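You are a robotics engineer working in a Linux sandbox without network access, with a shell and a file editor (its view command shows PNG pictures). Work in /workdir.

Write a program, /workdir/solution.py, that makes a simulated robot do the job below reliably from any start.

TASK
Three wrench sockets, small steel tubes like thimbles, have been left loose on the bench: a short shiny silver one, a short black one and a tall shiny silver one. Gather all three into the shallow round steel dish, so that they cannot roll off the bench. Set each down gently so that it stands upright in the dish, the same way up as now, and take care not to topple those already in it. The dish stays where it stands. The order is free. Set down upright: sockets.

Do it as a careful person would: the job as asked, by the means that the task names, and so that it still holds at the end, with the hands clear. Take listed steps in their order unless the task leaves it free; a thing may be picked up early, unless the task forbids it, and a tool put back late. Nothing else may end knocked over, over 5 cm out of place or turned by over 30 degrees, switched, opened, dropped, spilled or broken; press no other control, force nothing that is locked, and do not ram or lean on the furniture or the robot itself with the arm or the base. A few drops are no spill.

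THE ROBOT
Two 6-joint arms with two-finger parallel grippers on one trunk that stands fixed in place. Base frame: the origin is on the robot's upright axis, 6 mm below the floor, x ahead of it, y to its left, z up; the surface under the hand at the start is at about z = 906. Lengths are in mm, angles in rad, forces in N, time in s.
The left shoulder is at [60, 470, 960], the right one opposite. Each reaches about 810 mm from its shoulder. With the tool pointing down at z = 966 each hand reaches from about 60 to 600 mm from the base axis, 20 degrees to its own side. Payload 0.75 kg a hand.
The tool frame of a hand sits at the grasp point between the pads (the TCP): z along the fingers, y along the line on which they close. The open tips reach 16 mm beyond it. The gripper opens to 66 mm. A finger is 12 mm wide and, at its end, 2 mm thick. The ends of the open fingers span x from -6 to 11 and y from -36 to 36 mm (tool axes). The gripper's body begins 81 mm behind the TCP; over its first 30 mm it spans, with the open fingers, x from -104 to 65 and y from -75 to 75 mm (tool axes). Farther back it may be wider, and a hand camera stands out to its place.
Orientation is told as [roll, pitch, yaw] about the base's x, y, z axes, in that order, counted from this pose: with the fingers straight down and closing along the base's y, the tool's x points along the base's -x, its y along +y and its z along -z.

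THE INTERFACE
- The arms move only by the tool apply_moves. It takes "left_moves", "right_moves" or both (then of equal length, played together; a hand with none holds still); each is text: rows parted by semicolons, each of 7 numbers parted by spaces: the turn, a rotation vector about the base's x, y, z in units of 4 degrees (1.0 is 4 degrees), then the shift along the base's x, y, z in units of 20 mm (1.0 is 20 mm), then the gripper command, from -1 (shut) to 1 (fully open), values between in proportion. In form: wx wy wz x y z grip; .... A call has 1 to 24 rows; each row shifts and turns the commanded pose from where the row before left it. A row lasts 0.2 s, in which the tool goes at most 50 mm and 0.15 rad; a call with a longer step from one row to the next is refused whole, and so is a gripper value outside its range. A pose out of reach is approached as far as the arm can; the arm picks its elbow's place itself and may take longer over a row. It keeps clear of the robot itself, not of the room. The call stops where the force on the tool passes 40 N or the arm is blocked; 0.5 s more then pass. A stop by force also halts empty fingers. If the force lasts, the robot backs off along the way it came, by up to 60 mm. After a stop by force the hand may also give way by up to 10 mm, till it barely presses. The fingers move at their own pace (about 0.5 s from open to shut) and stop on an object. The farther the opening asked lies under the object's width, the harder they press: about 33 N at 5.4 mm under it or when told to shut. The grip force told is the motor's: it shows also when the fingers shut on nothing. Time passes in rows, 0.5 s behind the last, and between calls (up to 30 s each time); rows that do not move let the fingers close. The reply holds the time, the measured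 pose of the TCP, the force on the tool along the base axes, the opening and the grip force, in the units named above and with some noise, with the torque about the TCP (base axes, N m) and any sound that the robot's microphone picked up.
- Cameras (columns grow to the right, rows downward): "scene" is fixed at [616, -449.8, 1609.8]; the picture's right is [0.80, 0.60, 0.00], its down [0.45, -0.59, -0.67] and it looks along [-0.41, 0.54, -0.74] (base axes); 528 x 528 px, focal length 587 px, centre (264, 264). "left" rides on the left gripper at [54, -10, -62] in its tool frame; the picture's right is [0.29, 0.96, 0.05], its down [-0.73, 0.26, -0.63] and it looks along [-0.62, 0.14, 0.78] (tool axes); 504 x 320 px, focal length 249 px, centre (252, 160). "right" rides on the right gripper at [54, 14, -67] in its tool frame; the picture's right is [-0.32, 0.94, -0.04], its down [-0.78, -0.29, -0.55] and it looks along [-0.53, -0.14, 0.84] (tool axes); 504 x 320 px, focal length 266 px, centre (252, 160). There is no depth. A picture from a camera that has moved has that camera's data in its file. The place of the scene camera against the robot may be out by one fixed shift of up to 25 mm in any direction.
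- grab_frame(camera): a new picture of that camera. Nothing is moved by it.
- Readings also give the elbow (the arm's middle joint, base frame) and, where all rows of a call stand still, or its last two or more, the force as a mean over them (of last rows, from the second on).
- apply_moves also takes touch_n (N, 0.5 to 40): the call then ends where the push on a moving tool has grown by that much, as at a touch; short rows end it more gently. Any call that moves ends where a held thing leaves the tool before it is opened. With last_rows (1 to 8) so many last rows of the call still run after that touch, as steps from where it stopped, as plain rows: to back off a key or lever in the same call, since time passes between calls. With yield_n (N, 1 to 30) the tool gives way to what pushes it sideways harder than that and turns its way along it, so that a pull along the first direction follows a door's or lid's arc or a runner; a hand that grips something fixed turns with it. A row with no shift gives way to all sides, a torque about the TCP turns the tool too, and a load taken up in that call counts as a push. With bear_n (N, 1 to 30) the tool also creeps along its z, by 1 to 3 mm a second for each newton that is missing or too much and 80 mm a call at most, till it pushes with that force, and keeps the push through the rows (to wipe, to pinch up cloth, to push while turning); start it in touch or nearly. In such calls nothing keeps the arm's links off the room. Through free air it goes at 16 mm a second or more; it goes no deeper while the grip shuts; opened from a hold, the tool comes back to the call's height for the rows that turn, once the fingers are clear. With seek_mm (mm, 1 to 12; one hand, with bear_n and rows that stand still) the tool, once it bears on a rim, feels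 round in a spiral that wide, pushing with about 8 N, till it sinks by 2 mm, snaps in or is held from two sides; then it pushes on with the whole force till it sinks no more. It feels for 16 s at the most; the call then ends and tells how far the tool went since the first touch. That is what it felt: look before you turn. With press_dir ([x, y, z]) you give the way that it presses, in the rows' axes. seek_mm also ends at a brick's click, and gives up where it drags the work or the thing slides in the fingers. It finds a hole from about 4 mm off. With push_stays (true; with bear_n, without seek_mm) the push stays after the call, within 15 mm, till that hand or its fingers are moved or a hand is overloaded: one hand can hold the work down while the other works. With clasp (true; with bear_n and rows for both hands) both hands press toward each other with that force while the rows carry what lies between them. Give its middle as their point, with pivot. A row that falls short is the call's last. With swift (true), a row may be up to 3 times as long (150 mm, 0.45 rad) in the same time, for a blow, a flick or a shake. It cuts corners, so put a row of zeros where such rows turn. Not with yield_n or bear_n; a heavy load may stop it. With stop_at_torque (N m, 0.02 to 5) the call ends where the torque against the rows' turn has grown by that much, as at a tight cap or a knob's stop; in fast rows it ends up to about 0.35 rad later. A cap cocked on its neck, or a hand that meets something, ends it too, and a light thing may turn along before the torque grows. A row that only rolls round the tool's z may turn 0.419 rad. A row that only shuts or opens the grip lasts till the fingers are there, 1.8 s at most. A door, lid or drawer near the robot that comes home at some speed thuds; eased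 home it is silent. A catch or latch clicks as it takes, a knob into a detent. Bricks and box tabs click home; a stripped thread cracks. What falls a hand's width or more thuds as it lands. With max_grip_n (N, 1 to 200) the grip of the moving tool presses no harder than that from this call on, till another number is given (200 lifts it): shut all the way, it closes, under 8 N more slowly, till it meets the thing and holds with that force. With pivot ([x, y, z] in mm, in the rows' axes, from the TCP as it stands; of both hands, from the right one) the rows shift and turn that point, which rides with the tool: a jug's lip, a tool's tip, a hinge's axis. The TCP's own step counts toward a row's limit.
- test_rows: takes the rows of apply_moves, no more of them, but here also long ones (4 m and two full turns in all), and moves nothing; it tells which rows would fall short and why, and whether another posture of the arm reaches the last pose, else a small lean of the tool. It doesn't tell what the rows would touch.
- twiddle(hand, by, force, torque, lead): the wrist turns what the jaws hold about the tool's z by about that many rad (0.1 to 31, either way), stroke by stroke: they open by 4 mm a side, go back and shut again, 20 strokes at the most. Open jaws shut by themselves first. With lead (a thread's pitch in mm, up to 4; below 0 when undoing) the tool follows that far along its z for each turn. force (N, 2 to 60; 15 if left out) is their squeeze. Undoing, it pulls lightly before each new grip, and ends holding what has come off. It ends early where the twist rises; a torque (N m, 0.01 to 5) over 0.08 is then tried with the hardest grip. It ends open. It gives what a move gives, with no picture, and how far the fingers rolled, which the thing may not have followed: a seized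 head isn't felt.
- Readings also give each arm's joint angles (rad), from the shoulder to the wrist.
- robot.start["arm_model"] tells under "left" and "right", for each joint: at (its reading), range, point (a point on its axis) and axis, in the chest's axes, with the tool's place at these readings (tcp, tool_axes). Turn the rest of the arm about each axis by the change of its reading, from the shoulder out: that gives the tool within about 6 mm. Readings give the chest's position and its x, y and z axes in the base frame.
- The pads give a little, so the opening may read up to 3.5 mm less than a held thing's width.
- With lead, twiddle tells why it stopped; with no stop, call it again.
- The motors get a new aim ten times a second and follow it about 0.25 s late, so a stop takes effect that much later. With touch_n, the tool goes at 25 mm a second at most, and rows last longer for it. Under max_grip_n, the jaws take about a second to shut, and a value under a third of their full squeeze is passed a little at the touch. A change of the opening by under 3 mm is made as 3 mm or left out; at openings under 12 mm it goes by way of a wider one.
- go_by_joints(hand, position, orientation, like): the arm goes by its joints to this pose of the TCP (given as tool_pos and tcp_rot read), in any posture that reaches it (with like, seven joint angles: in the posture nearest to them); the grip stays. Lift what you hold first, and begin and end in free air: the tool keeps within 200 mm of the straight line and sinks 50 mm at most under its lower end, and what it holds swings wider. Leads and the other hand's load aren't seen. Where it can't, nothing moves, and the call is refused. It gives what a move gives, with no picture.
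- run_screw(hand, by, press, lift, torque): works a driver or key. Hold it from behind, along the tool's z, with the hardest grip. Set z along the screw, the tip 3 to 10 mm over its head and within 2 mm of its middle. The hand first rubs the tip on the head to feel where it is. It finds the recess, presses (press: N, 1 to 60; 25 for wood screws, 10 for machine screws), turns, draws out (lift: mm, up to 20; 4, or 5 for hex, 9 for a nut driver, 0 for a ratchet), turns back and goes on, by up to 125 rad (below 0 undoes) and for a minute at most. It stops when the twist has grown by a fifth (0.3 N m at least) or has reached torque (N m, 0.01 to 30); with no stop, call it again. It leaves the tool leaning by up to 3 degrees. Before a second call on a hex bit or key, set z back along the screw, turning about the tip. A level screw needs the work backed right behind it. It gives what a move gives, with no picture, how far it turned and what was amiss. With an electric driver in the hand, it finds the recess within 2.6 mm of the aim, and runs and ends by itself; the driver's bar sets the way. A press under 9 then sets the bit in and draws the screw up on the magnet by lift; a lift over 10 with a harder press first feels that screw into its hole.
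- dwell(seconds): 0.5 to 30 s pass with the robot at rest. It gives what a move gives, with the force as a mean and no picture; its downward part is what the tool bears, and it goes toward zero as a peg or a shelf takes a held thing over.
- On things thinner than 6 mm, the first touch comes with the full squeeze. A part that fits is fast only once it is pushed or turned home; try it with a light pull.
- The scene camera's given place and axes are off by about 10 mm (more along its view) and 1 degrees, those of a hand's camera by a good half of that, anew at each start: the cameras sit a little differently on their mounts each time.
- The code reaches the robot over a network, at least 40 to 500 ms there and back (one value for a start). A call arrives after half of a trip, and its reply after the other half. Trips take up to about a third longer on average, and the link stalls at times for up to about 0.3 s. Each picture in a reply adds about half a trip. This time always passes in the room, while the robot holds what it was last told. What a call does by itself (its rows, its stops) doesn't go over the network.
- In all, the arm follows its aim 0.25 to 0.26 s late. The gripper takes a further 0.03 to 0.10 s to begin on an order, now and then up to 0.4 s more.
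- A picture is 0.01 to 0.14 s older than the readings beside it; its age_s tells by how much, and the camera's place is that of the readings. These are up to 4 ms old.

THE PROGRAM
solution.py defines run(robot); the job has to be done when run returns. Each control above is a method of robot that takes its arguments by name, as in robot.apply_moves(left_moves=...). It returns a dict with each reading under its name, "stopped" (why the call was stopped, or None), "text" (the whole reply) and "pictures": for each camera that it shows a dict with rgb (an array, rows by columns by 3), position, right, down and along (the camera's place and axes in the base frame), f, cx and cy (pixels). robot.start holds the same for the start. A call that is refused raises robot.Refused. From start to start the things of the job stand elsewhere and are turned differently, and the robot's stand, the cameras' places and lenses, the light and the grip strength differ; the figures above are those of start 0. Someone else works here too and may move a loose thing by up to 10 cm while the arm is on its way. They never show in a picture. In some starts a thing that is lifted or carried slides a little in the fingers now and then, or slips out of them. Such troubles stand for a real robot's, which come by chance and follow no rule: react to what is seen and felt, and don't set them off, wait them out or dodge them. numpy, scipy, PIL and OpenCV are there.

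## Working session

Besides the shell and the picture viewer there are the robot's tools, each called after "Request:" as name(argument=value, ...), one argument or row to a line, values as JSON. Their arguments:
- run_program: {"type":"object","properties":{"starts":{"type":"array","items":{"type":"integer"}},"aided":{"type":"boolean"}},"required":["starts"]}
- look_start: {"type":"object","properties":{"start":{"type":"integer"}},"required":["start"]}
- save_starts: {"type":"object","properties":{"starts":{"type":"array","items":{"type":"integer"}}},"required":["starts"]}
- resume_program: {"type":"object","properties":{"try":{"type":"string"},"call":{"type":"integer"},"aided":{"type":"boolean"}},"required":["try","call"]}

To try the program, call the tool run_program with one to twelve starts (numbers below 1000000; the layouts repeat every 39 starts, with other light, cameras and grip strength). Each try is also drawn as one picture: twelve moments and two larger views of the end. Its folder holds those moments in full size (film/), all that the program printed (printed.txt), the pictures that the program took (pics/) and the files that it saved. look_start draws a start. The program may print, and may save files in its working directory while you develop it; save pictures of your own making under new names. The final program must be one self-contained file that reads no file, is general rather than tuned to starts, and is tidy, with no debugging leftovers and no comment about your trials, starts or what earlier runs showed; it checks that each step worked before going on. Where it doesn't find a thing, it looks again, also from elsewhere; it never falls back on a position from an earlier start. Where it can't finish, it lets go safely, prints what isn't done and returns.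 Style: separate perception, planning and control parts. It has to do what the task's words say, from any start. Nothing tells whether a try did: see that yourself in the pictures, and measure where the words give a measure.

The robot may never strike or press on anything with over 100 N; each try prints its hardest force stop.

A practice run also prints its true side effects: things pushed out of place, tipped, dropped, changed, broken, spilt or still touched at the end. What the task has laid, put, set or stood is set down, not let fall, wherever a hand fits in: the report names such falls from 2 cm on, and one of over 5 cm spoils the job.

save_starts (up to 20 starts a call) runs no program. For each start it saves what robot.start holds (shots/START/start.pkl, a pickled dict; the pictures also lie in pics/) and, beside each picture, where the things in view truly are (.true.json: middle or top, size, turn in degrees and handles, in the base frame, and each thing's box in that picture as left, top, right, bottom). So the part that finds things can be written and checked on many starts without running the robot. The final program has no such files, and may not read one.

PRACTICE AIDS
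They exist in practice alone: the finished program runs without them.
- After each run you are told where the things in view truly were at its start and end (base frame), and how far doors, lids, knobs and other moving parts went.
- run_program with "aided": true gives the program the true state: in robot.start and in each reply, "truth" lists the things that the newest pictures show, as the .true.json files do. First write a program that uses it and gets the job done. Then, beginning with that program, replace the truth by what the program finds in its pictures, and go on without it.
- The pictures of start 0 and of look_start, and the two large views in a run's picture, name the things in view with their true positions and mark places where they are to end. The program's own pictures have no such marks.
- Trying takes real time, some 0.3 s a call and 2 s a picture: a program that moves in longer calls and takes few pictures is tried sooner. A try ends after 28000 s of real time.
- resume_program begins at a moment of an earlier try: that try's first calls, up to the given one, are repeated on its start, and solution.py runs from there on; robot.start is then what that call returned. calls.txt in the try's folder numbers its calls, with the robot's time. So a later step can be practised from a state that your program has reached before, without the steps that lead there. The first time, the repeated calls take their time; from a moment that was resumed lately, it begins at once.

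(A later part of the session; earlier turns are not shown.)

```bash
cd /workdir && cat src/p2b_toppled.py src/p3_bench.py src/p5_arm.py
```

```text
def silhouette(view, kind, middles, axes):
    """Pixels and outward normals of the outline that a socket has in each of these poses.

    The outline is an arc at either end and the two stepped flanks. Complex numbers hold
    places in the plane of the axis (real part) and the camera.
    """
    sight = view.position - middles
    side = unit(np.cross(axes, sight))
    frames = np.stack(np.broadcast_arrays(axes, np.cross(side, axes), side), axis=1)
    eyes = (frames[:, :2] @ sight[..., None])[..., 0] @ [1, 1j]
    corners = np.array([share * kind.height + way * radius for way in (1j, -1j) for share, radius
                        in ((0.5, kind.radius), (-0.04, kind.radius), (-0.5, kind.foot))])
    bearings = np.angle(1 - corners / eyes[:, None])
    ends = np.repeat(corners[np.stack([bearings.argmin(1), bearings.argmax(1)], 1)], 8, axis=1)
    arc = np.tile(np.linspace(-1.1, 1.1, 8), 2)
    caps = np.stack([ends.real, ends.imag * np.cos(arc), ends.imag * np.sin(arc)], axis=-1)
    flanks = np.array([(share * kind.height, 0, way * (kind.radius if share > 0 else kind.foot))
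                       for share in (0.42, 0.29, 0.16, 0.03, -0.16, -0.25, -0.34, -0.43)
                       for way in (1, -1)])
    tangents = np.array([(0, -np.sin(a), np.cos(a)) for a in arc] + [(1, 0, 0)] * 16)
    points = middles[:, None] + np.concatenate([caps @ frames, flanks @ frames], axis=1)
    pixels, normals = view.edges(points, tangents @ frames)
    normals *= np.sign(((pixels - view.project(middles)[:, None]) * normals).sum(2, keepdims=True))
    end_on = eyes.imag < 0.35 * abs(eyes.real)
    pixels[end_on, 16:], normals[end_on, 16:] = pixels[end_on, :16], normals[end_on, :16]
    return pixels, normals


def toppled_scores(view, kind, middles, axes, grain):
    """How much the picture looks like a socket in each pose, to within about grain mm.

    A black one is darker than all around it, except where its upturned foot catches the light.
    """
    pixels, normals = silhouette(view, kind, middles, axes)
    step = normals * np.maximum(grain / view.pixel_size(middles), 1.0)[:, None, None]
    deep, inner, outer, far = (view.at_pixels(pixels + n * step) for n in (-2.2, -1, 1.2, 3.2))
    centres = view.project(middles)[:, None]
    body = np.hstack([view.at_pixels(centres + share * (pixels - centres)) for share in (0.3, 0.8)])
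    if kind.shiny:
        edge = np.maximum(abs(inner - outer), 0.5 * abs(deep - outer)) - abs(outer - far)
        shade = np.maximum(middle_tone(body, 0.08), middle_tone(far) - 0.9)
        finish = (middle_tone(body, 0.92) - shade) / 0.7
    elif np.all(axes[..., 2] < -0.99):
        foot = view.at(middles[:, None] + kind.height / 2 * UP + 0.6 * kind.foot * spokes(12))
        edge = abs(2 * outer - inner - deep) - abs(inner - deep) - 0.6 * abs(outer - far)
        finish = np.minimum((middle_tone(far) - middle_tone(foot)) / 0.2,
                            1.5 - (middle_tone(foot, 0.9) - middle_tone(foot, 0.1)) / 0.3)
    else:
        edge = outer - np.maximum(inner, deep) - 0.5 * abs(outer - far)
        finish = (middle_tone(far) - middle_tone(body, 0.8)) / 0.3
    return support(np.tanh(edge / 0.35), 1.0, 0.3) * support(finish, 1.0, 0.0).clip(0)


def direction(heading, slope):
    return np.stack(np.broadcast_arrays(np.cos(heading) * np.cos(slope),
                                        np.sin(heading) * np.cos(slope), np.sin(slope)), axis=-1)


def fit_toppled(view, socket, depth_spread):
    """The best match, with its score, close to this pose of a toppled socket."""
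    kind, middle, slope = socket.kind, socket.middle, socket.slope
    heading = np.arctan2(socket.axis[1], socket.axis[0])
    propped = not socket.lying and slope > -1.5
    ways = np.array([[1, 0, 0], [0, 1, 0], 3 * unit(middle - view.position)])
    trials = np.array(list(itertools.product(*[(0, -1, 1)] * 4, (0, -1, 1) if propped else (0,))))
    for step in (2, 2, 1.5, 1.5, 1, 1, 0.6, 0.6, 0.3, 0.3):
        middles = middle + step * trials[:, :3] @ ways
        headings = heading + step * trials[:, 3] * 2 / kind.height
        slopes = np.minimum(slope + step * trials[:, 4] * 0.03, 1.1)
        scores = (toppled_scores(view, kind, middles, direction(headings, slopes),
                                 max(0.7 * step, 0.55))
                  - 0.05 * ((middles[:, 2] - socket.middle[2]) / depth_spread) ** 2)
        best = scores.argmax()
        middle, heading, slope = middles[best], headings[best], slopes[best]
    return Socket.centred(kind, middle, direction(heading, slope), scores[best] - 0.06 * propped)


def find_toppled(view, kind, area, ground=0.0, slopes=(LYING, UPTURNED), depth_spread=25.0):
    """Scored sockets of this kind in the area whose axis has one of the slopes, best first."""
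    found = []
    for slope in slopes:
        middles = grid(area, ground + kind.rest_height(slope), 3.0)
        tones = view.at(middles[:, None] + np.concatenate([r * spokes(7) for r in (4, 13, 28)]))
        middles = middles[((middle_tone(tones, 0.9) - middle_tone(tones, 0.1))[:, 0] > 0.4)
                          & np.isfinite(view.at(middles))]
        axes = direction(np.radians([0] if slope < -1.5 else np.arange(0, 360, 15)), slope)
        scores = np.array([toppled_scores(view, kind, middles, axis, 2.0) for axis in axes])
        for index in peaks(middles, scores.max(axis=0), 5, 5):
            for axis in np.roll(axes, -scores[:, index].argmax(), axis=0)[::6]:
                guess = Socket.centred(kind, middles[index], axis)
                found.append(fit_toppled(view, guess, depth_spread))
    return sorted((s for s in found if s.score > 0.5), key=lambda socket: -socket.score)


def track(view, socket, reach):
    """The socket as it is seen within reach of its place and turned as before, else None."""
    if socket.upright:
        depth, needed = (8, 0.6) if reach < 12 else (16, 0.7)
        seen = track_mouth(view, socket, reach, range(-depth, depth + 1, 4))
        return seen if seen.score > needed else None
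    ground = socket.middle[2] - socket.kind.rest_height(socket.slope)
    found = find_toppled(view, socket.kind, around(socket.middle, reach), ground, [socket.slope],
                         0.4 * reach)
    found = [s for s in [*found, fit_toppled(view, socket, 0.4 * reach)]
             if s.axis @ socket.axis > 0.93 and s.score > 0.42]
    return max(found, key=lambda s: s.score, default=None)


class Bench:
    """What is known of the things on the bench. A socket that is lost or held is absent."""

    def __init__(self):
        self.dish = None
        self.clutter = None
        self.sockets = {}
        self.last_seen = {}

    def ground(self, point):
        return self.dish.floor[2] if self.dish.covers(point) else 0.0

    def others(self, kind):
        return [socket for socket in self.sockets.values() if socket.kind is not kind]

    def gathered(self):
        return [socket for socket in self.sockets.values() if self.dish.bears(socket)]

    def loose(self):
        """The sockets that stand on the open bench."""
        return [s for s in self.sockets.values() if s.upright and not self.dish.covers(s.top)]

    def astray(self):
        """The sockets that have toppled or lean on the dish's wall."""
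        fine = [socket.kind for socket in self.gathered() + self.loose()]
        return [socket for socket in self.sockets.values() if socket.kind not in fine]

    def waiting(self):
        done = [socket.kind for socket in self.gathered()]
        return [kind for kind in KINDS if kind not in done]

    def lose(self, socket):
        self.sockets.pop(socket.kind, None)
        self.last_seen[socket.kind] = socket.middle

    def set_dish(self, dish):
        """Take a better measure of the dish; what stands in it goes along."""
        for socket in self.gathered():
            self.sockets[socket.kind] = replace(socket, top=socket.top + dish.base - self.dish.base)
        self.dish = dish

    def grounded(self, view, socket):
        """The socket, put on the ground along the line of sight."""
        point = socket.landmark
        ground = self.ground(socket.base if socket.slope > 0 else socket.top)
        z = ground + socket.kind.rest_height(socket.slope) + point[2] - socket.middle[2]
        return replace(socket, top=socket.top + view.slide_to(point, z) - point)

    def note(self, view, but=None):
        """Follow the sockets that stand on the open bench; tells whether one has been moved."""
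        view = view.without(self.gathered() + self.astray(), margin=6)
        moved = False
        for kind, seen in find_standing(view, [s.kind for s in self.loose()]).items():
            seen = self.grounded(view, seen)
            taken = any(level_distance(seen.top, other.top) < 28 for other in self.others(kind))
            away = level_distance(seen.top, self.sockets[kind].top)
            if kind is not but and 28 < away < 140 and not taken and not self.dish.covers(seen.top):
                self.sockets[kind], moved = seen, True
        return moved

    def guesses(self, view, kind):
        """Places where a view suggests that a lost socket may be, the likeliest first."""
        view = view.without(self.others(kind), margin=6)
        near = self.last_seen.get(kind, self.dish.base)
        found = [*find_standing(view, [kind]).values(), *find_toppled(view, kind, around(near, 260))]
        places = np.reshape([self.grounded(view, socket).middle for socket in found], (-1, 3))
        scores = np.array([socket.score for socket in found]) - level_distance(places, near) / 1500
        return [places[index] for index in peaks(places, scores, 40, 2) if scores[index] > 0.45]

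    def identify(self, view, kind, near):
        """The socket in whatever pose a view from above shows it near this place, else None."""
        view, ground = view.without(self.others(kind)), self.ground(near)
        standing = track(view, Socket.standing(kind, np.array([*near[:2], ground])), 35)
        if standing:
            return self.grounded(view, standing)
        slopes = [LYING, UPTURNED]
        if level_distance(near, self.dish.base) < self.dish.radius + kind.height - kind.radius:
            slopes += [PROPPED, -PROPPED]
        found = find_toppled(view, kind, around(near, 50), ground, slopes)
        return self.grounded(view, found[0]) if found else None


# ----------------------------------------------------------------------------- control

SAFE_HEIGHT = 115.0
MOST_ROUNDS = 24
LOOKING_TWIST = np.radians(150)
SHOULDER_LAG = (-0.004, 0.038)
CONTACT_FORCE = 11.0


class Setback(Exception):
    """A step did not work out, so the job has to be looked at afresh."""


class Arm:
    """Moves one arm by what its motors read, corrected by what its camera has shown."""

    def __init__(self, robot, hand):
        self.robot, self.hand = robot, hand
        self.kinematics = Kinematics(robot.start, hand)
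        self.read_pose = tool_pose(robot.start, hand)
        self.width = robot.start[hand + "_gripper_width"]
        self.camera = HandCamera(robot.start["pictures"][hand], *self.read_pose)
        self.camera.calibrate(robot.start["pictures"][hand], self.width)
        self.opening, self.squeeze, self.push = FULL_OPENING, 0.0, 0.0
        self.bench_height = ROUGH_BENCH_HEIGHT
        self.tilt = np.zeros(3)
        self.lag = 0.0
        self.load = None

    def heading(self, tcp):
        return Rotation.from_rotvec(self.kinematics.bearing(tcp)[..., None] * UP)

    def tilt_turn(self, tcp):
        """How the hand is truly turned against its reading; the tilt swings with the arm."""
        return Rotation.from_rotvec(self.heading(tcp).apply(self.tilt))

    @property
    def tcp(self):
        return self.read_pose[0] - self.bench_height * UP

    @property
    def tool(self):
        return self.tilt_turn(self.tcp).as_matrix() @ self.read_pose[1]

    @property
    def pose(self):
        return self.kinematics.pose(self.tcp, self.tool)

    @property
    def held(self):
        """Where the load, which is kept in the tool frame, now is."""
        return replace(self.load, top=self.tcp + self.tool @ self.load.top,
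                       axis=self.tool @ self.load.axis)

    def hold(self, socket):
        self.load = replace(socket, top=(socket.top - self.tcp) @ self.tool,
                            axis=socket.axis @ self.tool)

    def look(self):
        picture = self.robot.grab_frame(camera=self.hand)["pictures"][self.hand]
        self.read_pose = self.camera.read_tool_pose(picture)
        if self.width > 55 and self.camera.quality < 0.98:
            self.camera.calibrate(picture, self.width)
        return self.camera.view(picture, self.tcp, self.tool, self.width)

    def learn_tilt(self, sightings, point):
        """Add a sighting of a still point, and fit the tilt that keeps it from seeming to drift.

        Gives the point as it lies with the new tilt.
        """
        offset = self.tilt_turn(self.tcp).inv().apply(point - self.tcp)
        sightings.append([*(self.tcp + offset)[:2], offset[2]])
        spread = np.array(sightings) - np.mean(sightings, axis=0)
        heading, depths, inertia = self.heading(self.tcp), spread[:, 2], 200.0
        slope = np.cross(heading.apply(self.tilt), UP)[:2]
        slope = (inertia * slope - depths @ spread[:, :2]) / (inertia + depths @ depths)
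        self.tilt = np.clip(heading.inv().apply(np.cross(UP, [*slope, 0])), -0.14, 0.14)
        return self.tcp + self.tilt_turn(self.tcp).apply(offset)

    def play(self, turns, shifts):
        rows = []
        for turn, shift in zip(turns, shifts):
            parts = int(max(np.linalg.norm(turn) / 0.145, np.linalg.norm(shift) / 48)) + 1
            rows += [np.concatenate([np.degrees(turn) / 4, shift / 20]) / parts] * parts
        for first in range(0, len(rows), 24):
            self.send(rows[first:first + 24])

    def call(self, rows):
        """Play the rows and take the readings; gives why the arm was stopped, or None."""
        grip = 2 * self.opening / FULL_OPENING - 1
        text = ";".join(" ".join(f"{value:.4f}" for value in (*row, grip)) for row in rows)
        try:
            reply = self.robot.apply_moves(**{self.hand + "_moves": text})
        except self.robot.Refused as refusal:
            raise Setback(f"a move was refused ({refusal})") from refusal
        self.read_pose = tool_pose(reply, self.hand)
        self.width = reply[self.hand + "_gripper_width"]
        self.squeeze = reply[self.hand + "_grasp_force"]
        self.push = reply[self.hand + "_ft_force"][2]
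        if reply["stopped"]:
            self.lag = 0.0
        return reply["stopped"]

    def send(self, rows):
        """Play the rows and make sure that they ran through and that the load is still held."""
        stopped = self.call(rows)
        if self.load and not self.grips(self.load.kind):
            self.call(np.zeros((1, 6)))
            if not self.grips(self.load.kind):
                raise Setback(f"the {self.load.kind.name} has left the fingers")
        if stopped:
            self.kinematics.avoid_stretch(self.pose)
            raise Setback(f"the {self.hand} arm was stopped ({stopped})")

    def grips(self, kind):
        return self.opening == 0 and self.squeeze > 5 and -10 < self.width - 2 * kind.radius < 9

    def set_opening(self, opening):
        self.opening = opening
        self.send(np.zeros((2, 6)))

    def follow(self, way):
        """Go through the poses, aiming ahead of the shoulder by what its friction holds back."""
        lags = [self.lag]
        for raising in np.diff(self.kinematics.posture(way)[0]):
            lags.append(np.clip(lags[-1] + 5 * raising, *SHOULDER_LAG))
        self.lag = lags[-1]
        hinges = unit(np.cross(self.kinematics.wrist(way), UP))
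        ahead = Rotation.from_rotvec(np.array(lags)[:, None] * hinges)
        tools = (ahead * self.tilt_turn(way.position).inv()
                 * Rotation.from_matrix(self.kinematics.orientation(way)))
        self.play((tools[1:] * tools[:-1].inv()).as_rotvec(),
                  np.diff(ahead.apply(way.position - self.kinematics.shoulder), axis=0))

    def move(self, goal):
        """Go straight to the goal, or as near as the arm reaches, easing in and out."""
        kinematics, start = self.kinematics, self.pose
        goal = kinematics.within_reach(goal, kinematics.span + 4)
        shares = np.linspace(0, 1, 30)
        way = kinematics.way(start, goal, shares)
        tools, bends = Rotation.from_matrix(kinematics.orientation(way)), kinematics.posture(way)[1]
        strides = np.linalg.norm(np.diff(way.position, axis=0), axis=1)
        rows = np.max([strides / (16 if self.load else 26),
                       (tools[1:] * tools[:-1].inv()).magnitude() / 0.085,
                       abs(np.diff(bends)) / (0.07 * bends[1:] + 0.005)], axis=0)
        done = np.cumsum([0, *rows + 1e-6])
        eased = (1 - np.cos(np.linspace(0, np.pi, int(done[-1]) + 2))) / 2
        self.follow(kinematics.way(start, goal, np.interp(eased * done[-1], done, shares)))

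    def shift(self, offset):
        self.move(replace(self.pose, position=self.tcp + offset))

    def rise(self, height):
        """Go straight up till the TCP is at least this high."""
        goal = replace(self.pose, position=np.array([*self.tcp[:2], height + 3]))
        for _ in range(6):
            if self.tcp[2] >= height - 3:
                return
            self.move(goal)
        raise Setback(f"the {self.hand} arm does not rise")

    def park(self, twist=None):
        """Stand aside, high in front of the shoulder."""
        place = (self.kinematics.shoulder * [1, 0.95, 0]) + [235, 0, 210]
        if level_distance(self.tcp, place) > 40 or twist is not None:
            self.rise(SAFE_HEIGHT)
            self.move(Pose(place, self.pose.twist if twist is None else twist, np.radians(10)))

    def hover(self, pose, height):
        """Travel to above the pose, clear of all that stands on the bench."""
        if abs(pose.twist - self.pose.twist) > 2.7:
            self.park()
            self.park(pose.twist)
        self.rise(SAFE_HEIGHT)
        goal = replace(pose, position=np.array([*pose.position[:2], height]))
        self.move(self.kinematics.within_reach(goal, self.kinematics.span - 8))

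    def look_down(self, point, height, side=None):
        """The view from above a point; the farther it lies, the more the hand leans out."""
        twist = np.copysign(LOOKING_TWIST, side or self.pose.twist)
        lean = np.interp(level_distance(point, self.kinematics.shoulder), [610, 720], [28, 46])
        self.hover(Pose(point, twist, np.radians(lean)), height)
        return self.look()

    def offset_to(self, point, target):
        return target - self.tcp - self.tool @ point

    def lower(self, point, target, tolerance=1.5):
        """Bring a point of the tool frame down onto the target, keeping over it all the way."""
        error = self.offset_to(point, target)
        for _ in range(14):
            aside, height = np.hypot(*error[:2]), self.tcp[2]
            if aside < tolerance and error[2] > -2:
                return
            self.shift([*error[:2], 0 if aside > 5 else np.clip(0.9 * error[2], -14, 0)])
            error = self.offset_to(point, target)
            if self.push > CONTACT_FORCE and height - self.tcp[2] < 2.5:
                self.shift(2 * UP)
                break
        if np.hypot(*error[:2]) > 4 or error[2] < -6:
            self.kinematics.blocked.append(self.pose)
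            raise Setback(f"the {self.hand} hand does not get down to its aim")

    def sweep(self, point, target):
        """Take a point of the tool frame to the target in short, slow steps."""
        way = self.offset_to(point, target)
        for share in np.linspace(1, 0, int(np.linalg.norm(way) / 5) + 2)[1:]:
            self.shift(self.offset_to(point, target - share * way))

    def touch_down(self, rest, slack):
        """Let the load sink in small steps till it is borne, its middle within slack of rest."""
        heights = [self.held.middle[2] - rest]
        while heights[-1] > -slack - 6:
            self.shift(-2.5 * UP)
            heights.append(self.held.middle[2] - rest)
            if len(heights) > 3 and heights[-4] - heights[-1] < 2.0:
                if heights[-1] < slack:
                    return
                if self.push > CONTACT_FORCE + 4:
                    break
        raise Setback("the socket found no footing where it was expected")

    def ease(self):
        """Take back the push, so that the hand won't sink when the fingers open."""
        for _ in range(15):
            self.shift(3 * UP)
            if self.push < CONTACT_FORCE - 2:
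                return

    def let_go(self):
        """Open the fingers a little and draw them off upward."""
        self.ease()
        socket, self.load = self.held, None
        self.set_opening(release_opening(socket.kind))
        self.rise(socket.hull()[:, 2].max() + 25)
        self.rise(SAFE_HEIGHT)
        self.opening = FULL_OPENING
```

```bash
cd /workdir && cat src/p4_plan.py
```

```text
# ---------------------------------------------------------------------------- planning

LEANS = np.radians([16, 22, 28, 33, 38, 42])
TWISTS = np.radians(np.arange(165, 60, -10)) * np.array([[1], [-1]])
SLOT_SHARE = 0.54
SLOT_COUNT = 24
STEEPEST_LEAN = np.radians(42)
TRANSFER_COST = 9.0
NUDGE_COST = 55.0
TOO_COSTLY = 1000.0


@dataclass
class Pose:
    """A tool pose. Twist is the yaw counted from the arm's bearing, lean the pitch.

    With a twist near pi the fingers lean away from the shoulder, which lengthens the
    reach, and the hand's camera looks straight down.
    """
    position: np.ndarray
    twist: float
    lean: float
    roll: float = 0.0

    def __getitem__(self, index):
        return Pose(self.position[index], self.twist[index], self.lean[index], self.roll[index])


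@dataclass
class Transfer:
    """One hand takes a socket and leaves it as the result; the poses are those of the pad point.

    With the opening 0 it is a nudge: the shut fingertips push the socket along.
    """
    hand: str
    opening: float
    pad: np.ndarray
    socket: Socket
    result: Socket
    pick: Pose
    place: Pose

    def back(self):
        return replace(self, result=self.socket, place=self.pick)


def pick_opening(socket, dish):
    tight = level_distance(socket.middle, dish.base) < dish.rim_radius + socket.kind.radius + 25
    return 2 * socket.kind.radius + (17 if tight else 26)


def release_opening(kind):
    return 2 * kind.radius + 11


def gripper_points(opening):
    """Points (tool frame) and radii of balls that stand for the fingers and the hand's body."""
    balls = []
    for side, z in itertools.product((-1, 1), (16, 4, -8, -22, -38, -55)):
        low, high, inner, outer = finger_section(opening, max(z, -45))
        balls += [(x, side * y, z, 0) for x in (low, high) for y in (inner, outer)]
    balls += [(x, y, -96, 19) for x in (-20, 12) for y in (-60, -30, 0, 30, 60)]
    balls += [(x, y, z, 19) for x, z in ((-92, -109), (-64, -122), (-98, -128)) for y in (-10, 10)]
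    balls += [(56, y, -72, 18) for y in (-14, 14)]
    balls = np.array(balls, float)
    return balls[:, :3], balls[:, 3]


class Kinematics:
    """Which tool poses an arm reaches with its elbow up."""

    def __init__(self, start, hand):
        model = start["arm_model"][hand]
        shoulder, elbow, wrist = np.array(model["point"])[[1, 3, 5]]
        self.shoulder = shoulder + start["chest position"] - ROUGH_BENCH_HEIGHT * UP
        self.upper = np.linalg.norm(elbow - shoulder)
        self.fore = np.linalg.norm(wrist - elbow)
        self.hand_length = np.linalg.norm(model["tcp"] - wrist)
        self.span = 0.962 * (self.upper + self.fore)
        self.easy_span = 0.925 * (self.upper + self.fore)
        self.twist_limit = model["range"][6][1] - 0.15
        self.blocked = []

    def bearing(self, position):
        offset = position - self.shoulder
        return np.arctan2(offset[..., 1], offset[..., 0])

    def orientation(self, pose):
        angles = np.stack(np.broadcast_arrays(
            pose.roll, pose.lean, self.bearing(pose.position) + pose.twist), axis=-1)
        turns = Rotation.from_euler("xyz", angles.reshape(-1, 3)).as_matrix()
        return turns.reshape(*angles.shape, 3) @ TOOL_DOWN

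    def pose(self, position, tool):
        turn = tool @ TOOL_DOWN
        twist = np.arctan2(turn[..., 1, 0], turn[..., 0, 0]) - self.bearing(position)
        return Pose(position, (twist + np.pi) % (2 * np.pi) - np.pi,
                    -np.arcsin(np.clip(turn[..., 2, 0], -1, 1)),
                    np.arctan2(turn[..., 2, 1], turn[..., 2, 2]))

    def tcp_pose(self, pose, point):
        """The TCP's pose that puts a point of the tool frame at the given pose's position."""
        return replace(pose, position=pose.position - self.orientation(pose) @ point)

    def wrist(self, pose):
        """The wrist's place as seen from the shoulder."""
        return pose.position - self.hand_length * self.orientation(pose)[..., 2] - self.shoulder

    def posture(self, pose):
        """How far the upper arm is raised and how far the elbow is bent."""
        wrist = self.wrist(pose)
        length = np.linalg.norm(wrist, axis=-1)
        half_bend = np.arccos(np.minimum(length / (self.upper + self.fore), 1))
        return np.arcsin(wrist[..., 2] / length) + half_bend, 2 * half_bend

    def reaches(self, pose):
        tool = self.orientation(pose)
        fingers, closing = tool[..., 2], tool[..., 1]
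        wrist = self.wrist(pose)
        length = np.linalg.norm(wrist, axis=-1, keepdims=True)
        bend = (self.fore ** 2 + length ** 2 - self.upper ** 2) / (2 * self.fore * length)
        slope = np.arccos(wrist[..., 2:] / length) + np.arccos(np.clip(bend, -1, 1))
        forearm = np.sin(slope) * unit(wrist * [1, 1, 0]) + np.cos(slope) * UP
        pitch = np.arccos(np.clip((forearm * fingers).sum(axis=-1), -1, 1))
        hinge = unit(np.cross(forearm, fingers))
        twist = np.arctan2((np.cross(closing, hinge) * fingers).sum(axis=-1),
                           (hinge * closing).sum(axis=-1))
        return ((length[..., 0] < self.span) & (length[..., 0] > 200) & (abs(hinge[..., 2]) < 0.75)
                & (pitch > 0.4) & (pitch < 2.05) & (abs(twist - pose.twist) < 1.5)
                & (np.maximum(abs(twist), abs(pose.twist) - 0.02) < self.twist_limit))

    def within_reach(self, pose, span):
        """The pose, drawn toward the shoulder till the wrist lies within the span."""
        for _ in range(3):
            wrist = self.wrist(pose)
            room = np.sqrt(span ** 2 - wrist[..., 2:] ** 2)
            excess = np.maximum(np.linalg.norm(wrist[..., :2], axis=-1, keepdims=True) - room, 0)
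            pose = replace(pose, position=pose.position - excess * unit(wrist * [1, 1, 0]))
        return pose

    def doubt(self, pose):
        """The cost of trying a pose like one in which the hand was blocked."""
        return sum(25.0 * (level_distance(pose.position, other.position) < 30)
                   * (abs(pose.twist - other.twist) < 0.3) for other in self.blocked)

    def avoid_stretch(self, pose):
        """Reach less far after a stop in this pose; a straight elbow's friction reads as force."""
        if np.linalg.norm(self.wrist(pose)) > self.easy_span:
            self.span, self.easy_span = self.span - 4, self.easy_span - 8

    def way(self, start, goal, shares):
        """The poses at these shares of the straight way, bent in where it would leave the reach."""
        straight = Pose(start.position + shares[:, None] * (goal.position - start.position),
                        start.twist + shares * (goal.twist - start.twist),
                        start.lean + shares * (goal.lean - start.lean),
                        start.roll + shares * (goal.roll - start.roll))
        lengths = [np.linalg.norm(self.wrist(pose)) + 0.01 for pose in (start, goal)]
        return self.within_reach(straight, max(self.easy_span + 10, *lengths))


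def other_hand(hand):
    return HANDS[1 - HANDS.index(hand)]


def crowding(clearance, wanted=12.0):
    """The cost of passing a thing with this clearance."""
    return np.maximum(wanted - clearance, 0) ** 2 / 10 + 40.0 * (clearance < 0)


def spot_costs(spots, socket, bench, others):
    """For leaving a socket a while: prefers room, the way to the dish and the bench's middle."""
    things = [bench.dish, bench.clutter, *others]
    room = np.min([thing.distance(spots + 30 * UP) for thing in things], axis=0)
    way = level_distance(spots, socket.middle) + level_distance(spots, bench.dish.base)
    return (crowding(room - socket.kind.radius, 30) / 4 + way / 200
            + np.maximum(400 - spots[:, 0], 0) / 30
            + TOO_COSTLY * (bench.dish.covers(spots) | (room < socket.kind.radius + 6)))


class Grips:
    """The costs of an array of tool poses from which a socket is to be lifted so high."""

    def __init__(self, arm, poses, unease, opening, lift, dish):
        tools = arm.orientation(poses)
        lifted = replace(poses, position=poses.position + lift * UP)
        stretch = np.maximum(np.linalg.norm(arm.wrist(lifted), axis=-1) - arm.easy_span, 0)
        self.poses, self.dish, self.known = poses, dish, {}
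        self.usable = arm.reaches(poses) & arm.reaches(lifted) & (unease < TOO_COSTLY)
        points, self.radii = gripper_points(opening)
        tcps = np.broadcast_to(poses.position, tools.shape[:-1])[self.usable]
        self.points = tcps[:, None] + points @ np.swapaxes(tools[self.usable], 1, 2)
        body_heights = np.where(self.radii > 0, self.points[..., 2], np.inf)
        inside = dish.covers(tcps + tools[self.usable] @ FINGERTIP)
        self.own_cost = (TOO_COSTLY * ~self.usable + unease + arm.doubt(poses) + (stretch / 10) ** 2
                         + crowding(self.least(body_heights), 20)
                         + crowding(self.least(dish.clearance(self.points, inside[:, None]))))

    def least(self, distances):
        gaps = np.full(self.usable.shape, np.inf)
        gaps[self.usable] = (distances - self.radii).min(axis=-1)
        return gaps

    def clearance(self, thing):
        return self.least(thing.distance(self.points))

    def cost(self, sockets, index=slice(None)):
        """The costs with these other sockets about."""
        total = self.own_cost[index]
        for socket in sockets:
            key = (socket.kind, *socket.top)
                wanted = 12 if self.dish.covers(socket.middle) else 18
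                self.known[key] = crowding(self.clearance(socket), wanted)
            total = total + self.known[key][index]
        return total


def leaning_grips(arm, points, pad, opening, lift, dish):
    """Grips that lean away from the shoulder, indexed by point, lean, side and twist."""
    poses = arm.tcp_pose(Pose(points[:, None, None, None], TWISTS, LEANS[:, None, None]), pad)
    unease = (((np.degrees(poses.lean) - 26) / 10) ** 2
              + ((np.degrees(abs(poses.twist)) - 155) / 50) ** 2)
    return Grips(arm, poses, unease, opening, lift, dish)


class Gathering:
    """Chooses the order of the upright sockets, their places in the dish, hands and grips.

    A socket that no hand can bring all the way is first stood where both hands reach.
    Cost arrays are indexed by place, lean, side of the twist and twist.
    """

    def __init__(self, arms, bench):
        self.arms, self.bench, self.dish, self.sockets = arms, bench, bench.dish, bench.sockets
        spots = grid((340, -160, 541, 161), 0.0, 20.0)
        self.spots = spots[np.all([level_distance(spots, arm.shoulder) < 690
                                   for arm in arms.values()], axis=0)]
        self.slots = self.dish.floor + SLOT_SHARE * self.dish.radius * spokes(SLOT_COUNT)
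        self.grips = functools.cache(self.make_grips)
        self.relay = functools.cache(self.plan_relay)

    def make_grips(self, hand, kind, where):
        socket = self.sockets[kind]
        bases, opening, lift = {"pick": (socket.base[None], pick_opening(socket, self.dish), 25),
                                "spots": (self.spots, pick_opening(socket, self.dish), 50),
                                "slots": (self.slots, release_opening(kind), 48)}[where]
        points = Socket.standing(kind, bases).grip_point
        return leaning_grips(self.arms[hand], points, PAD_MIDDLE, opening, lift, self.dish)

    def transfer(self, hand, kind, pick, place, base):
        """Cost and transfer of the cheapest grip that serves both a pick and a set-down."""
        total = pick.min(axis=-1) + place.min(axis=-1)
        lean, side = np.unravel_index(total.argmin(), total.shape)
        ends = self.sockets[kind], Socket.standing(kind, base)
        poses = [Pose(socket.grip_point, TWISTS[side, costs[lean, side].argmin()], LEANS[lean])
                 for socket, costs in zip(ends, (pick, place))]
        opening = pick_opening(self.sockets[kind], self.dish)
        return total[lean, side], Transfer(hand, opening, PAD_MIDDLE, *ends, *poses)

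    def plan_relay(self, kind, taker, bystanders):
        """Costs of handing a socket over, by spot and the taker's grip, and the giver's costs."""
        giver = other_hand(taker)
        others = [self.sockets[other] for other in bystanders]
        pick = self.grips(giver, kind, "pick").cost(others, 0)
        give = self.grips(giver, kind, "spots").cost(others)
        take = self.grips(taker, kind, "spots").cost(others)
        giving = ((pick.min(axis=-1) + give.min(axis=-1)).min(axis=(1, 2)) + TRANSFER_COST
                  + spot_costs(self.spots, self.sockets[kind], self.bench, others))
        return giving[:, None, None] + take.min(axis=-1), pick, give

    def delivery(self, kind, slot, bystanders, in_dish):
        """Cost and first transfer of the cheapest way to get a socket to a slot."""
        others = [self.sockets[other] for other in bystanders] + in_dish
        options = []
        for hand in HANDS:
            pick = self.grips(hand, kind, "pick").cost(others, 0)
            place = self.grips(hand, kind, "slots").cost(others, slot)
            options.append(self.transfer(hand, kind, pick, place, self.slots[slot]))
            if place.min() < min(options[-1][0] - TRANSFER_COST, TOO_COSTLY):
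                costs, pick, give = self.relay(kind, hand, bystanders)
                costs = (costs + place.min(axis=-1)).min(axis=(1, 2))
                spot = costs.argmin()
                first = self.transfer(other_hand(hand), kind, pick, give[spot], self.spots[spot])
                options.append((costs[spot], first[1]))
        cost, transfer = min(options, key=lambda option: option[0])
        gaps = [other.distance(self.slots[slot] + 20 * UP) - kind.radius for other in in_dish]
        return cost + sum(2 * crowding(gap, 17) for gap in gaps), transfer

    @staticmethod
    def arrangements(count):
        """Sets of slots for this many sockets, each about a third of a turn from the next."""
        third = SLOT_COUNT // 3
        steps = [third] if count != 2 else [third - 1, third, third + 1]
        return {tuple((first + way * step * n) % SLOT_COUNT for n in range(count))
                for first in range(SLOT_COUNT) for way in (1, -1) for step in steps}

    def next_transfer(self, kinds):
        """The transfer with which the best way to bring in these kinds begins, else None."""
        best = (np.inf, None)
        staying = [socket for kind, socket in self.sockets.items() if kind not in kinds]
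        for order in itertools.permutations(kinds):
            for slots in self.arrangements(len(order)):
                in_dish, steps = list(staying), []
                for n, (kind, slot) in enumerate(zip(order, slots)):
                    steps.append(self.delivery(kind, slot, frozenset(order[n + 1:]), in_dish))
                    in_dish.append(Socket.standing(kind, self.slots[slot]))
                cost = sum(step[0] for step in steps)
                if cost < best[0] and steps[0][0] < TOO_COSTLY:
                    best = (cost, steps[0][1])
        return best[1]


class Righting:
    """Chooses how to get a socket from any pose to stand upright on a free spot of the bench.

    The hand turns it by a quarter at most, leaning one way to pick and the other way to set
    down. Where that won't do, the socket is first laid where it can be taken from its mouth's
    side. Cost arrays are indexed by the fingers' angle to the socket's axis and the spin about it.
    """
    TURNS = Rotation.from_euler("yz", np.mgrid[-140:141:10, 0:360:10].reshape(2, -1).T, True)

    def __init__(self, arms, bench, socket):
        self.arms, self.bench, self.socket = arms, bench, socket
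        self.others = bench.others(socket.kind)
        kind, spots = socket.kind, grid((360, -260, 541, 261), 0.0, 20.0)
        room = np.min([thing.distance(spots + 30 * UP)
                       for thing in [bench.dish, bench.clutter, *self.others]], axis=0)
        costs = spot_costs(spots, socket, bench, self.others) + crowding(room, 80) / 15
        chosen = peaks(spots, -costs, 55, 8)
        self.stands = [(costs[n], Socket.standing(kind, spots[n])) for n in chosen]
        self.beds = [(costs[n], Socket.centred(kind, spots[n] + kind.radius * UP, axis))
                     for n in chosen for axis in spokes(12)]

    def grips(self, hand, socket, picking, skew=0):
        """Poses and costs of all grips on a socket. It may be set down a little aslant."""
        arm, dish = self.arms[hand], self.bench.dish
        axis = unit(socket.axis * [1, 1, 0]) if socket.lying else socket.axis
        turns = Rotation.from_euler("z", skew, degrees=True) * turn_to(axis) * self.TURNS
        tools = turns.as_matrix().reshape(-1, 36, 3, 3) @ TOOL_DOWN
        point = socket.middle if skew else socket.grip_point
        poses = arm.pose(np.broadcast_to(point, tools.shape[:3]), tools)
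        lean, roll = np.degrees(poses.lean), np.degrees(poses.roll)
        barred = (abs(lean) > 51) | (abs(roll) > 25) | (tools[..., 2, 2] > -0.6)
        unease = (roll / 6) ** 2 + (lean / 30) ** 2
        if picking:
            barred |= (lean < -1) | (poses.lean > STEEPEST_LEAN)
            unease += (np.minimum(lean - 25, 0) / 10) ** 2
        poses.lean = np.clip(poses.lean, -STEEPEST_LEAN, STEEPEST_LEAN)
        opening = pick_opening(socket, dish) if picking else release_opening(socket.kind)
        grips = Grips(arm, arm.tcp_pose(poses, PAD_END), unease + TOO_COSTLY * barred, opening,
                      45 if dish.covers(point) else 30, dish)
        tips = grips.least(grips.points[..., 2]) - self.bench.ground(point)
        return poses, (grips.cost(self.others) + np.minimum(tips - 3, 0) ** 2 / 2
                       + crowding(grips.clearance(self.bench.clutter), 16))

    def skews(self):
        """How far off square (degrees) the fingers may take the socket if they only shift it."""
        if not self.socket.lying:
            return ()
        stubby = self.socket.kind.height < 2.3 * self.socket.kind.radius
        return (15, -15, 90, 75, 105) if stubby else (15, -15)

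    def transfers(self, hand, goals):
        """Cost and transfer of the cheapest ways to each goal, with the cost of going on."""
        ways = {skew: self.grips(hand, self.socket, True, skew) for skew in (0, *self.skews())}
        opening = pick_opening(self.socket, self.bench.dish)
        for onward, goal in goals:
            places, place = self.grips(hand, goal, False)
            for skew in ways if goal.lying else [0]:
                picks, pick = ways[skew]
                swing = abs(picks.twist[:, :, None] - places.twist[:, None])
                total = pick[:, :, None] + place[:, None] + swing + 10 * (swing > 3.4)
                angle, a, b = np.unravel_index(total.argmin(), total.shape)
                yield total.min() + onward + 2 * TRANSFER_COST * bool(skew), Transfer(
                    hand, opening, PAD_END, self.socket, goal, picks[angle, a], places[angle, b])

    def standing_costs(self, hand):
        """What it costs this hand to stand the socket up from each of the beds."""
        place = np.min([cost + self.grips(hand, stand, False)[1].min(axis=1)
                        for cost, stand in self.stands], axis=0)
        return [(self.grips(hand, bed, True)[1].min(axis=1) + place).min() for _, bed in self.beds]

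    def next_transfer(self):
        """Cost of the cheapest way, and the transfer that it begins with."""
        onward = np.min([self.standing_costs(hand) for hand in HANDS], axis=0) + TRANSFER_COST
        goals = self.stands + [(cost + more, bed) for (cost, bed), more in zip(self.beds, onward)
                               if more < onward.min() + TRANSFER_COST]
        return min((option for hand in HANDS for option in self.transfers(hand, goals)),
                   key=lambda option: option[0])


def finger_room(socket, dish):
    """How much room the dish's wall leaves beside a lying socket."""
    flank = socket.kind.radius * unit(np.cross(socket.axis, UP))
    return min(dish.distance(socket.grip_point + side * flank + rise * UP)
               for side in (-1, 1) for rise in (-8, 4, 16))


def plan_nudge(arms, bench, socket):
    """Cost and transfer of the best push that takes a lying socket off the dish's wall."""
    kind, dish, others = socket.kind, bench.dish, bench.others(socket.kind)
    along = unit(socket.axis * [1, 1, 0])
    core = socket.middle + np.linspace(-1, 1, 3)[:, None] * (kind.height / 2 - 12) * socket.axis
    ways = [(sign * way, half) for sign in (-1, 1)
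            for way, half in ((along, kind.height / 2), (np.cross(along, UP), kind.radius - 2))]
    options = []
    for (way, half), back, length, hand in itertools.product(ways, (5, 9), (15, 25, 40, 55), HANDS):
        result = replace(socket, top=socket.top + length * way)
        tips = socket.middle + 7 * UP - np.outer([half + back, half + 3 - length], way)
        grips = leaning_grips(arms[hand], tips, FINGERTIP, 0, 25, dish)
        costs = (grips.cost(others).mean(axis=0) + crowding(grips.clearance(socket)[0], 6)
                 + crowding(grips.clearance(bench.clutter)[0]) + TOO_COSTLY * ~grips.usable.all(0))
        swept = core + np.linspace(0.3, 1, 5)[:, None, None] * length * way
        gap = min(thing.distance(swept).min() for thing in [dish, bench.clutter, *others])
        cost = (NUDGE_COST + costs.min() + length / 15 + crowding(gap - kind.radius + 4, 8)
                + 2 * crowding(finger_room(result, dish), 20))
        lean, side, twist = np.unravel_index(costs.argmin(), costs.shape)
        poses = [Pose(tip, TWISTS[side, twist], LEANS[lean]) for tip in tips]
        options.append((cost, Transfer(hand, 0, FINGERTIP, socket, result, *poses)))
    return min(options, key=lambda option: option[0])


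def in_the_way(arm, transfer, bench):
    """The other sockets that hand or load would touch where a transfer begins and ends."""
    kind = transfer.socket.kind
    others = bench.others(kind)
    gaps = [other.distance(transfer.result.hull()).min() - 2 for other in others]
    for pose, opening in ((transfer.pick, transfer.opening),
                          (transfer.place, min(transfer.opening, release_opening(kind)))):
        points, radii = gripper_points(opening)
        points = pose.position + (points - transfer.pad) @ arm.orientation(pose).T
        gaps = np.minimum(gaps, [(other.distance(points) - radii).min() for other in others])
    return [other for other, gap in zip(others, gaps) if gap < 1]


def next_transfer(arms, bench):
    """Stand up what has toppled, else gather; first clear away a socket that is in the way."""
    def to_free_spot(sockets):
        options = [Righting(arms, bench, socket).next_transfer() for socket in sockets]
        options += [plan_nudge(arms, bench, socket) for socket in sockets
                    if socket.lying and finger_room(socket, bench.dish) < 16]
        return min([(TOO_COSTLY, None), *options], key=lambda option: option[0])[1]

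    transfer = to_free_spot(bench.astray())
    if transfer is None and bench.loose():
        transfer = Gathering(arms, bench).next_transfer([s.kind for s in bench.loose()])
    blocking = in_the_way(arms[transfer.hand], transfer, bench) if transfer else []
    return to_free_spot([socket for socket in blocking if socket.upright]) or transfer


def carry_height(arm, start, goal, load, opening, things):
    """The lowest TCP height at which hand and load (tool frame) pass over all things."""
    points, radii = gripper_points(opening)
    points, radii = np.concatenate([points, load]), np.concatenate([radii, np.zeros(len(load))])
    way = arm.way(start, goal, np.linspace(0, 1, 40))
    swept = (way.position * [1, 1, 0])[:, None] + points @ np.swapaxes(arm.orientation(way), 1, 2)
    height = 25 - swept[..., 2].min()
    while min((thing.distance(swept + height * UP) - radii).min() for thing in things) < 15:
        height += 3
    return height
```

```bash
cd /workdir && cat src/p6_job.py src/z_dev.py tmp/exp_sab.py
```

```text
class Survey:
    """Points the cameras at the bench and keeps what is known of it up to date."""

    def __init__(self, robot, arms, bench):
        self.robot, self.arms, self.bench = robot, arms, bench
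        self.scene_shift = -ROUGH_BENCH_HEIGHT * UP

    def use(self, hand):
        """This hand's arm, with the other one out of its way."""
        self.arms[other_hand(hand)].park()
        return self.arms[hand]

    def nearest_arm(self, point):
        return self.use(min(HANDS, key=lambda hand: level_distance(
            point, self.arms[hand].kinematics.shoulder)))

    def scene_view(self):
        picture = self.robot.grab_frame(camera="scene")["pictures"]["scene"]
        position, axes = camera_pose(picture)
        loads = [arm.held for arm in self.arms.values() if arm.load]
        return View(picture, position + self.scene_shift, axes).without(loads, margin=12)

    def open_view(self):
        """The scene camera's view with both arms out of it."""
        for arm in self.arms.values():
            arm.park()
        return self.scene_view()

    def search_views(self):
        """Views of the whole bench: the scene camera's, then the hands' from place to place."""
        yield self.open_view()
        for side in (1, -1):
            for x, y in ((400, 280), (560, 220), (520, 70), (350, 70)):
                point = np.array([x, side * y, 0.0])
                yield self.nearest_arm(point).look_down(point, 210)

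    def locate_dish(self):
        """Find the dish, measure it from close by, and set the scene camera right by it."""
        dish = next(filter(None, map(find_dish, self.search_views())), None)
        if dish is None:
            raise Setback("the dish is nowhere to be seen")
        rough, sightings = dish, []
        arm = self.nearest_arm(dish.base)
        for height in (170, SAFE_HEIGHT):
            view = arm.look_down(dish.base, height)
            dish = find_dish(view, around(dish.base, 80))
            if dish is None:
                raise Setback("the dish is not where it seemed to be")
            base = view.position + (dish.base - view.position) * rough.radius / dish.radius
            base = arm.learn_tilt(sightings, base)
            arm.bench_height += base[2]
            dish = Dish(base * [1, 1, 0], rough.radius)
        self.scene_shift += dish.base - rough.base
        self.bench.dish = dish

    def inspect(self, kind, near, arm=None):
        """Look from above at a place where a socket may be; tells whether it is there."""
        arm = arm or self.nearest_arm(near)
        for height in (160, SAFE_HEIGHT):
            seen = self.bench.identify(arm.look_down(near, height), kind, near)
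            if seen is None:
                return False
            if seen.upright and level_distance(seen.middle, near) < 20:
                break
            near = seen.middle
        self.bench.sockets[kind] = seen
        return True

    def search(self, kind):
        """Look for a socket where it was last, then wherever a view of the bench suggests."""
        bench = self.bench
        if kind in bench.last_seen and self.inspect(kind, bench.last_seen[kind]):
            return True
        return any(self.inspect(kind, place)
                   for view in self.search_views() for place in bench.guesses(view, kind))

    def review_dish(self, arm):
        """See from above that the dish is in its place and that all in it still stand."""
        bench = self.bench
        view = arm.look_down(bench.dish.base, 160)
        dish = fit_dish(view.without(bench.sockets.values()), bench.dish, 16)
        if dish.score > 0.5:
            bench.set_dish(dish)
        for socket in bench.gathered():
            if seen := track(view, socket, 12):
                bench.sockets[socket.kind] = bench.grounded(view, seen)
            else:
                bench.lose(socket)
        if dish.score <= 0.5:
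            self.locate_dish()

    def update(self):
        """Find whatever has no known place."""
        bench = self.bench
        if bench.dish is None:
            self.locate_dish()
            view = self.open_view()
            for kind, socket in find_standing(view).items():
                bench.sockets[kind] = bench.grounded(view, socket)
            bench.clutter = find_clutter(view, bench.dish, bench.sockets.values())
        elif bench.loose():
            bench.note(self.scene_view())
        for kind in KINDS:
            if kind not in bench.sockets:
                self.search(kind)
        if bench.astray():
            view = self.open_view()
            bench.note(view)
            bench.clutter = find_clutter(view, bench.dish, bench.sockets.values())


class Job:
    """Looks, plans and moves one socket at a time till all stand in the dish."""

    def __init__(self, robot):
        self.arms = {hand: Arm(robot, hand) for hand in HANDS}
        self.bench = Bench()
        self.survey = Survey(robot, self.arms, self.bench)

    def sight(self, arm, view, kind, sightings, reach=10):
        """Take a socket's place anew from a hand's view, and the hand's errors with it."""
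        bench = self.bench
        expected = bench.sockets[kind]
        seen = track(view, expected, reach)
        if seen is None:
            bench.note(view)
            if bench.sockets[kind] is expected:
                bench.lose(expected)
            raise Setback(f"the {kind.name} is not where it was")
        point = arm.learn_tilt(sightings, seen.landmark)
        error = point[2] - expected.landmark[2]
        arm.bench_height += error
        bench.sockets[kind] = replace(seen, top=seen.top + point - error * UP - seen.landmark)
        if bench.note(view, but=kind):
            raise Setback("a socket has been moved")

    def approach(self, arm, transfer):
        """Go down to a transfer's pick pose, steering by the socket as the camera sees it."""
        planned, kind, sightings = transfer.socket, transfer.socket.kind, []
        depth = planned.hull()[:, 2].max() - transfer.pick.position[2]

        def aim(gap):
            """The pick pose, following the socket as last seen, with the pad this far over it."""
            socket = self.bench.sockets[kind]
            shift = socket.middle - planned.middle + (depth + gap) * UP
            return replace(transfer.pick, position=transfer.pick.position + shift,
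                           twist=transfer.pick.twist + np.cross(planned.axis, socket.axis)[2])

        def look(reach=10):
            self.sight(arm, arm.look(), kind, sightings if planned.upright else [], reach)

        if not planned.upright:
            for height in (190, SAFE_HEIGHT):
                view = arm.look_down(planned.middle, height, side=transfer.pick.twist)
                self.sight(arm, view, kind, sightings, 26)
        arm.opening = transfer.opening or FULL_OPENING
        arm.hover(aim(0), max(SAFE_HEIGHT, aim(90).position[2]))
        if planned.upright:
            look(26)
        for gap in (55, 30) if transfer.opening else (60, 42):
            arm.move(arm.kinematics.tcp_pose(aim(gap), transfer.pad))
            look()
        if transfer.opening:
            arm.lower(transfer.pad, aim(19 - transfer.pad[2]).position, 2.5)
            look()
        else:
            arm.set_opening(0)
        arm.lower(transfer.pad, aim(-depth).position)
        if planned.upright:
            look()
            arm.lower(transfer.pad, aim(-depth).position, 2.5)
        socket = self.bench.sockets[kind]
        self.bench.lose(socket)
        return socket

    def nudge(self, arm, transfer):
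        socket = self.approach(arm, transfer)
        push = transfer.place.position - transfer.pick.position
        end = transfer.place.position + socket.middle - transfer.socket.middle
        arm.sweep(FINGERTIP, end)
        arm.sweep(FINGERTIP, end - 9 * unit(push))
        arm.rise(SAFE_HEIGHT)
        self.bench.lose(transfer.result)

    def pick(self, arm, transfer):
        socket = self.approach(arm, transfer)
        arm.set_opening(0)
        if not arm.grips(socket.kind):
            raise Setback(f"the fingers missed the {socket.kind.name}")
        arm.hold(socket)
        self.check_load(arm)

    @staticmethod
    def check_load(arm):
        """See how the socket sits in the fingers; gives the view with it blanked."""
        view = arm.look()
        arm.hold(track_load(view, arm.held))
        return view.without([arm.held])

    def lift(self, arm):
        gripped = arm.load
        arm.rise(arm.tcp[2] + 28)
        self.check_load(arm)
        if np.linalg.norm(arm.load.top - gripped.top) > gripped.kind.grip_depth:
            raise Setback(f"the {gripped.kind.name} has slid to the fingertips")

    def carry(self, arm, transfer):
        bench = self.bench
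        if bench.loose():
            bench.note(self.survey.scene_view())
        goal = replace(transfer.place, position=transfer.result.middle)
        goal = arm.kinematics.tcp_pose(goal, arm.load.middle)
        goal.position[2] = carry_height(arm.kinematics, arm.pose, goal, arm.load.hull(), arm.width,
                                        [bench.dish, *bench.sockets.values()])
        arm.rise(goal.position[2])
        arm.move(goal)

    def set_down(self, arm, transfer):
        bench, kind, target = self.bench, transfer.result.kind, transfer.result.middle
        into_dish = bench.dish.covers(target)
        slack = 12 + 9 * abs(transfer.place.lean - transfer.pick.lean)
        for gap in (36, slack + 1):
            if into_dish:
                view = self.check_load(arm).without(bench.gathered())
                dish = fit_dish(view, bench.dish, 14 if gap > 20 else 5)
                if dish.score < 0.42:
                    raise Setback("the dish is not where it was")
                scale = dish.radius / bench.dish.radius
                target = dish.base + (target - bench.dish.base) * [scale, scale, 1]
                bench.set_dish(dish)
            arm.lower(arm.load.middle, target + gap * UP, 1.5 if into_dish else 3)
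        arm.touch_down(target[2], slack)
        left = Socket.centred(kind, arm.held.middle, transfer.result.axis)
        bench.lose(left)
        arm.let_go()
        if into_dish and left.upright:
            bench.sockets[kind] = left
            self.survey.review_dish(arm)
        elif not self.survey.inspect(kind, left.middle, arm):
            raise Setback(f"the {kind.name} is not where it was set down")

    def perform(self, transfer):
        """Carry out a transfer; a socket that can't be delivered goes back where it was."""
        arm = self.survey.use(transfer.hand)
        if transfer.opening == 0:
            self.nudge(arm, transfer)
            return
        self.pick(arm, transfer)
        try:
            self.lift(arm)
            self.carry(arm, transfer)
            self.set_down(arm, transfer)
        except Setback:
            if arm.load and arm.grips(arm.load.kind):
                self.carry(arm, transfer.back())
                self.set_down(arm, transfer.back())
            raise

    def free_hands(self):
        """Set down on the spot whatever is still held, and lift both hands clear."""
        for arm in self.arms.values():
            if arm.load:
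                held = arm.held
                self.bench.lose(held)
                gap = held.hull()[:, 2].min() - self.bench.ground(held.middle)
                with contextlib.suppress(Setback):
                    if arm.grips(held.kind):
                        arm.touch_down(held.middle[2] - gap, 25)
                arm.load = None
                arm.ease()
            if arm.opening == 0 and arm.width > 2.5:
                arm.set_opening(release_opening(TALL_SILVER))
            arm.rise(SAFE_HEIGHT)
            arm.opening = FULL_OPENING

    def work(self):
        kinematics = {hand: arm.kinematics for hand, arm in self.arms.items()}
        troubled = False
        for _ in range(MOST_ROUNDS):
            try:
                self.free_hands()
                if troubled and self.bench.dish:
                    self.survey.review_dish(self.survey.nearest_arm(self.bench.dish.base))
                troubled = False
                self.survey.update()
                transfer = next_transfer(kinematics, self.bench)
                if transfer is None:
                    break
                self.perform(transfer)
            except Setback as setback:
                print(f"Looking again: {setback}.")
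                troubled = True

    def finish(self):
        for step in (self.free_hands, *(arm.park for arm in self.arms.values())):
            try:
                step()
            except Setback as setback:
                print(f"While clearing the hands: {setback}.")
        for kind in self.bench.waiting():
            print(f"Not done: the {kind.name} does not stand in the dish.")


def run(robot):
    job = Job(robot)
    job.work()
    job.finish()


import pickle as _pickle, sys as _sys
_job_run = run


class _Recorder:
    def __init__(self, robot):
        self._robot, self.Refused = robot, robot.Refused
        self.log = [("start", "", {}, robot.start)]
        self.start = {k: v for k, v in robot.start.items() if k != "truth"}

    def __getattr__(self, name):
        def call(**kw):
            f, names = _sys._getframe(1), []
            while f and f.f_code.co_name != "work":
                names.append(f.f_code.co_name)
                f = f.f_back
            try:
                reply = getattr(self._robot, name)(**kw)
            except self.Refused as e:
                self.log.append((name, ">".join(names[::-1]), kw, {"refused": str(e)}))
                raise
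            self.log.append((name, ">".join(names[::-1]), kw, reply))
            return {k: v for k, v in reply.items() if k != "truth"}
        return call


def run(robot):
    recorder = _Recorder(robot)
    try:
        _job_run(recorder)
    finally:
        _pickle.dump(recorder.log, open("log.pkl", "wb"))


import builtins as _builtins
def print(*a): _builtins.print(" ".join(map(str, a))[:120])
_perform = Job.perform
def _loud(self, t):
    f = lambda p: "(%d %d %d)" % tuple(np.round(np.degrees([p.twist, p.lean, p.roll])))
    if t.pad is not PAD_MIDDLE:
        print(len(getattr(self.survey.robot, "log", [])), t.socket.kind.name[:5], t.hand[0], t.socket.middle[:2].round(), f(t.pick), f(t.place), "UP" if t.result.upright else "lay" if t.opening else "nudge")
    _perform(self, t)
Job.perform = _loud


_carry = Job.carry
def _sabotage(self, arm, transfer):
    if not hasattr(self, "rng"):
        self.rng = np.random.default_rng(int(abs(arm.robot.start['left_tool_pos'][0] * 10 + arm.robot.start['right_tool_pos'][1] * 1000)))
        self.when, self.over = self.rng.integers(3), self.rng.random() < 0.45
    self.when -= 1
    if self.when != -1:
        return _carry(self, arm, transfer)
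    if self.over: _carry(self, arm, transfer)
    else: arm.rise(arm.tcp[2] + 22)
    arm.move(replace(arm.pose, roll=self.rng.choice([-1, 1]) * 0.6))
    print("SABOTAGE", arm.load.kind.name[:5], self.over)
    arm.set_opening(arm.width + 9)
Job.carry = _sabotage
```

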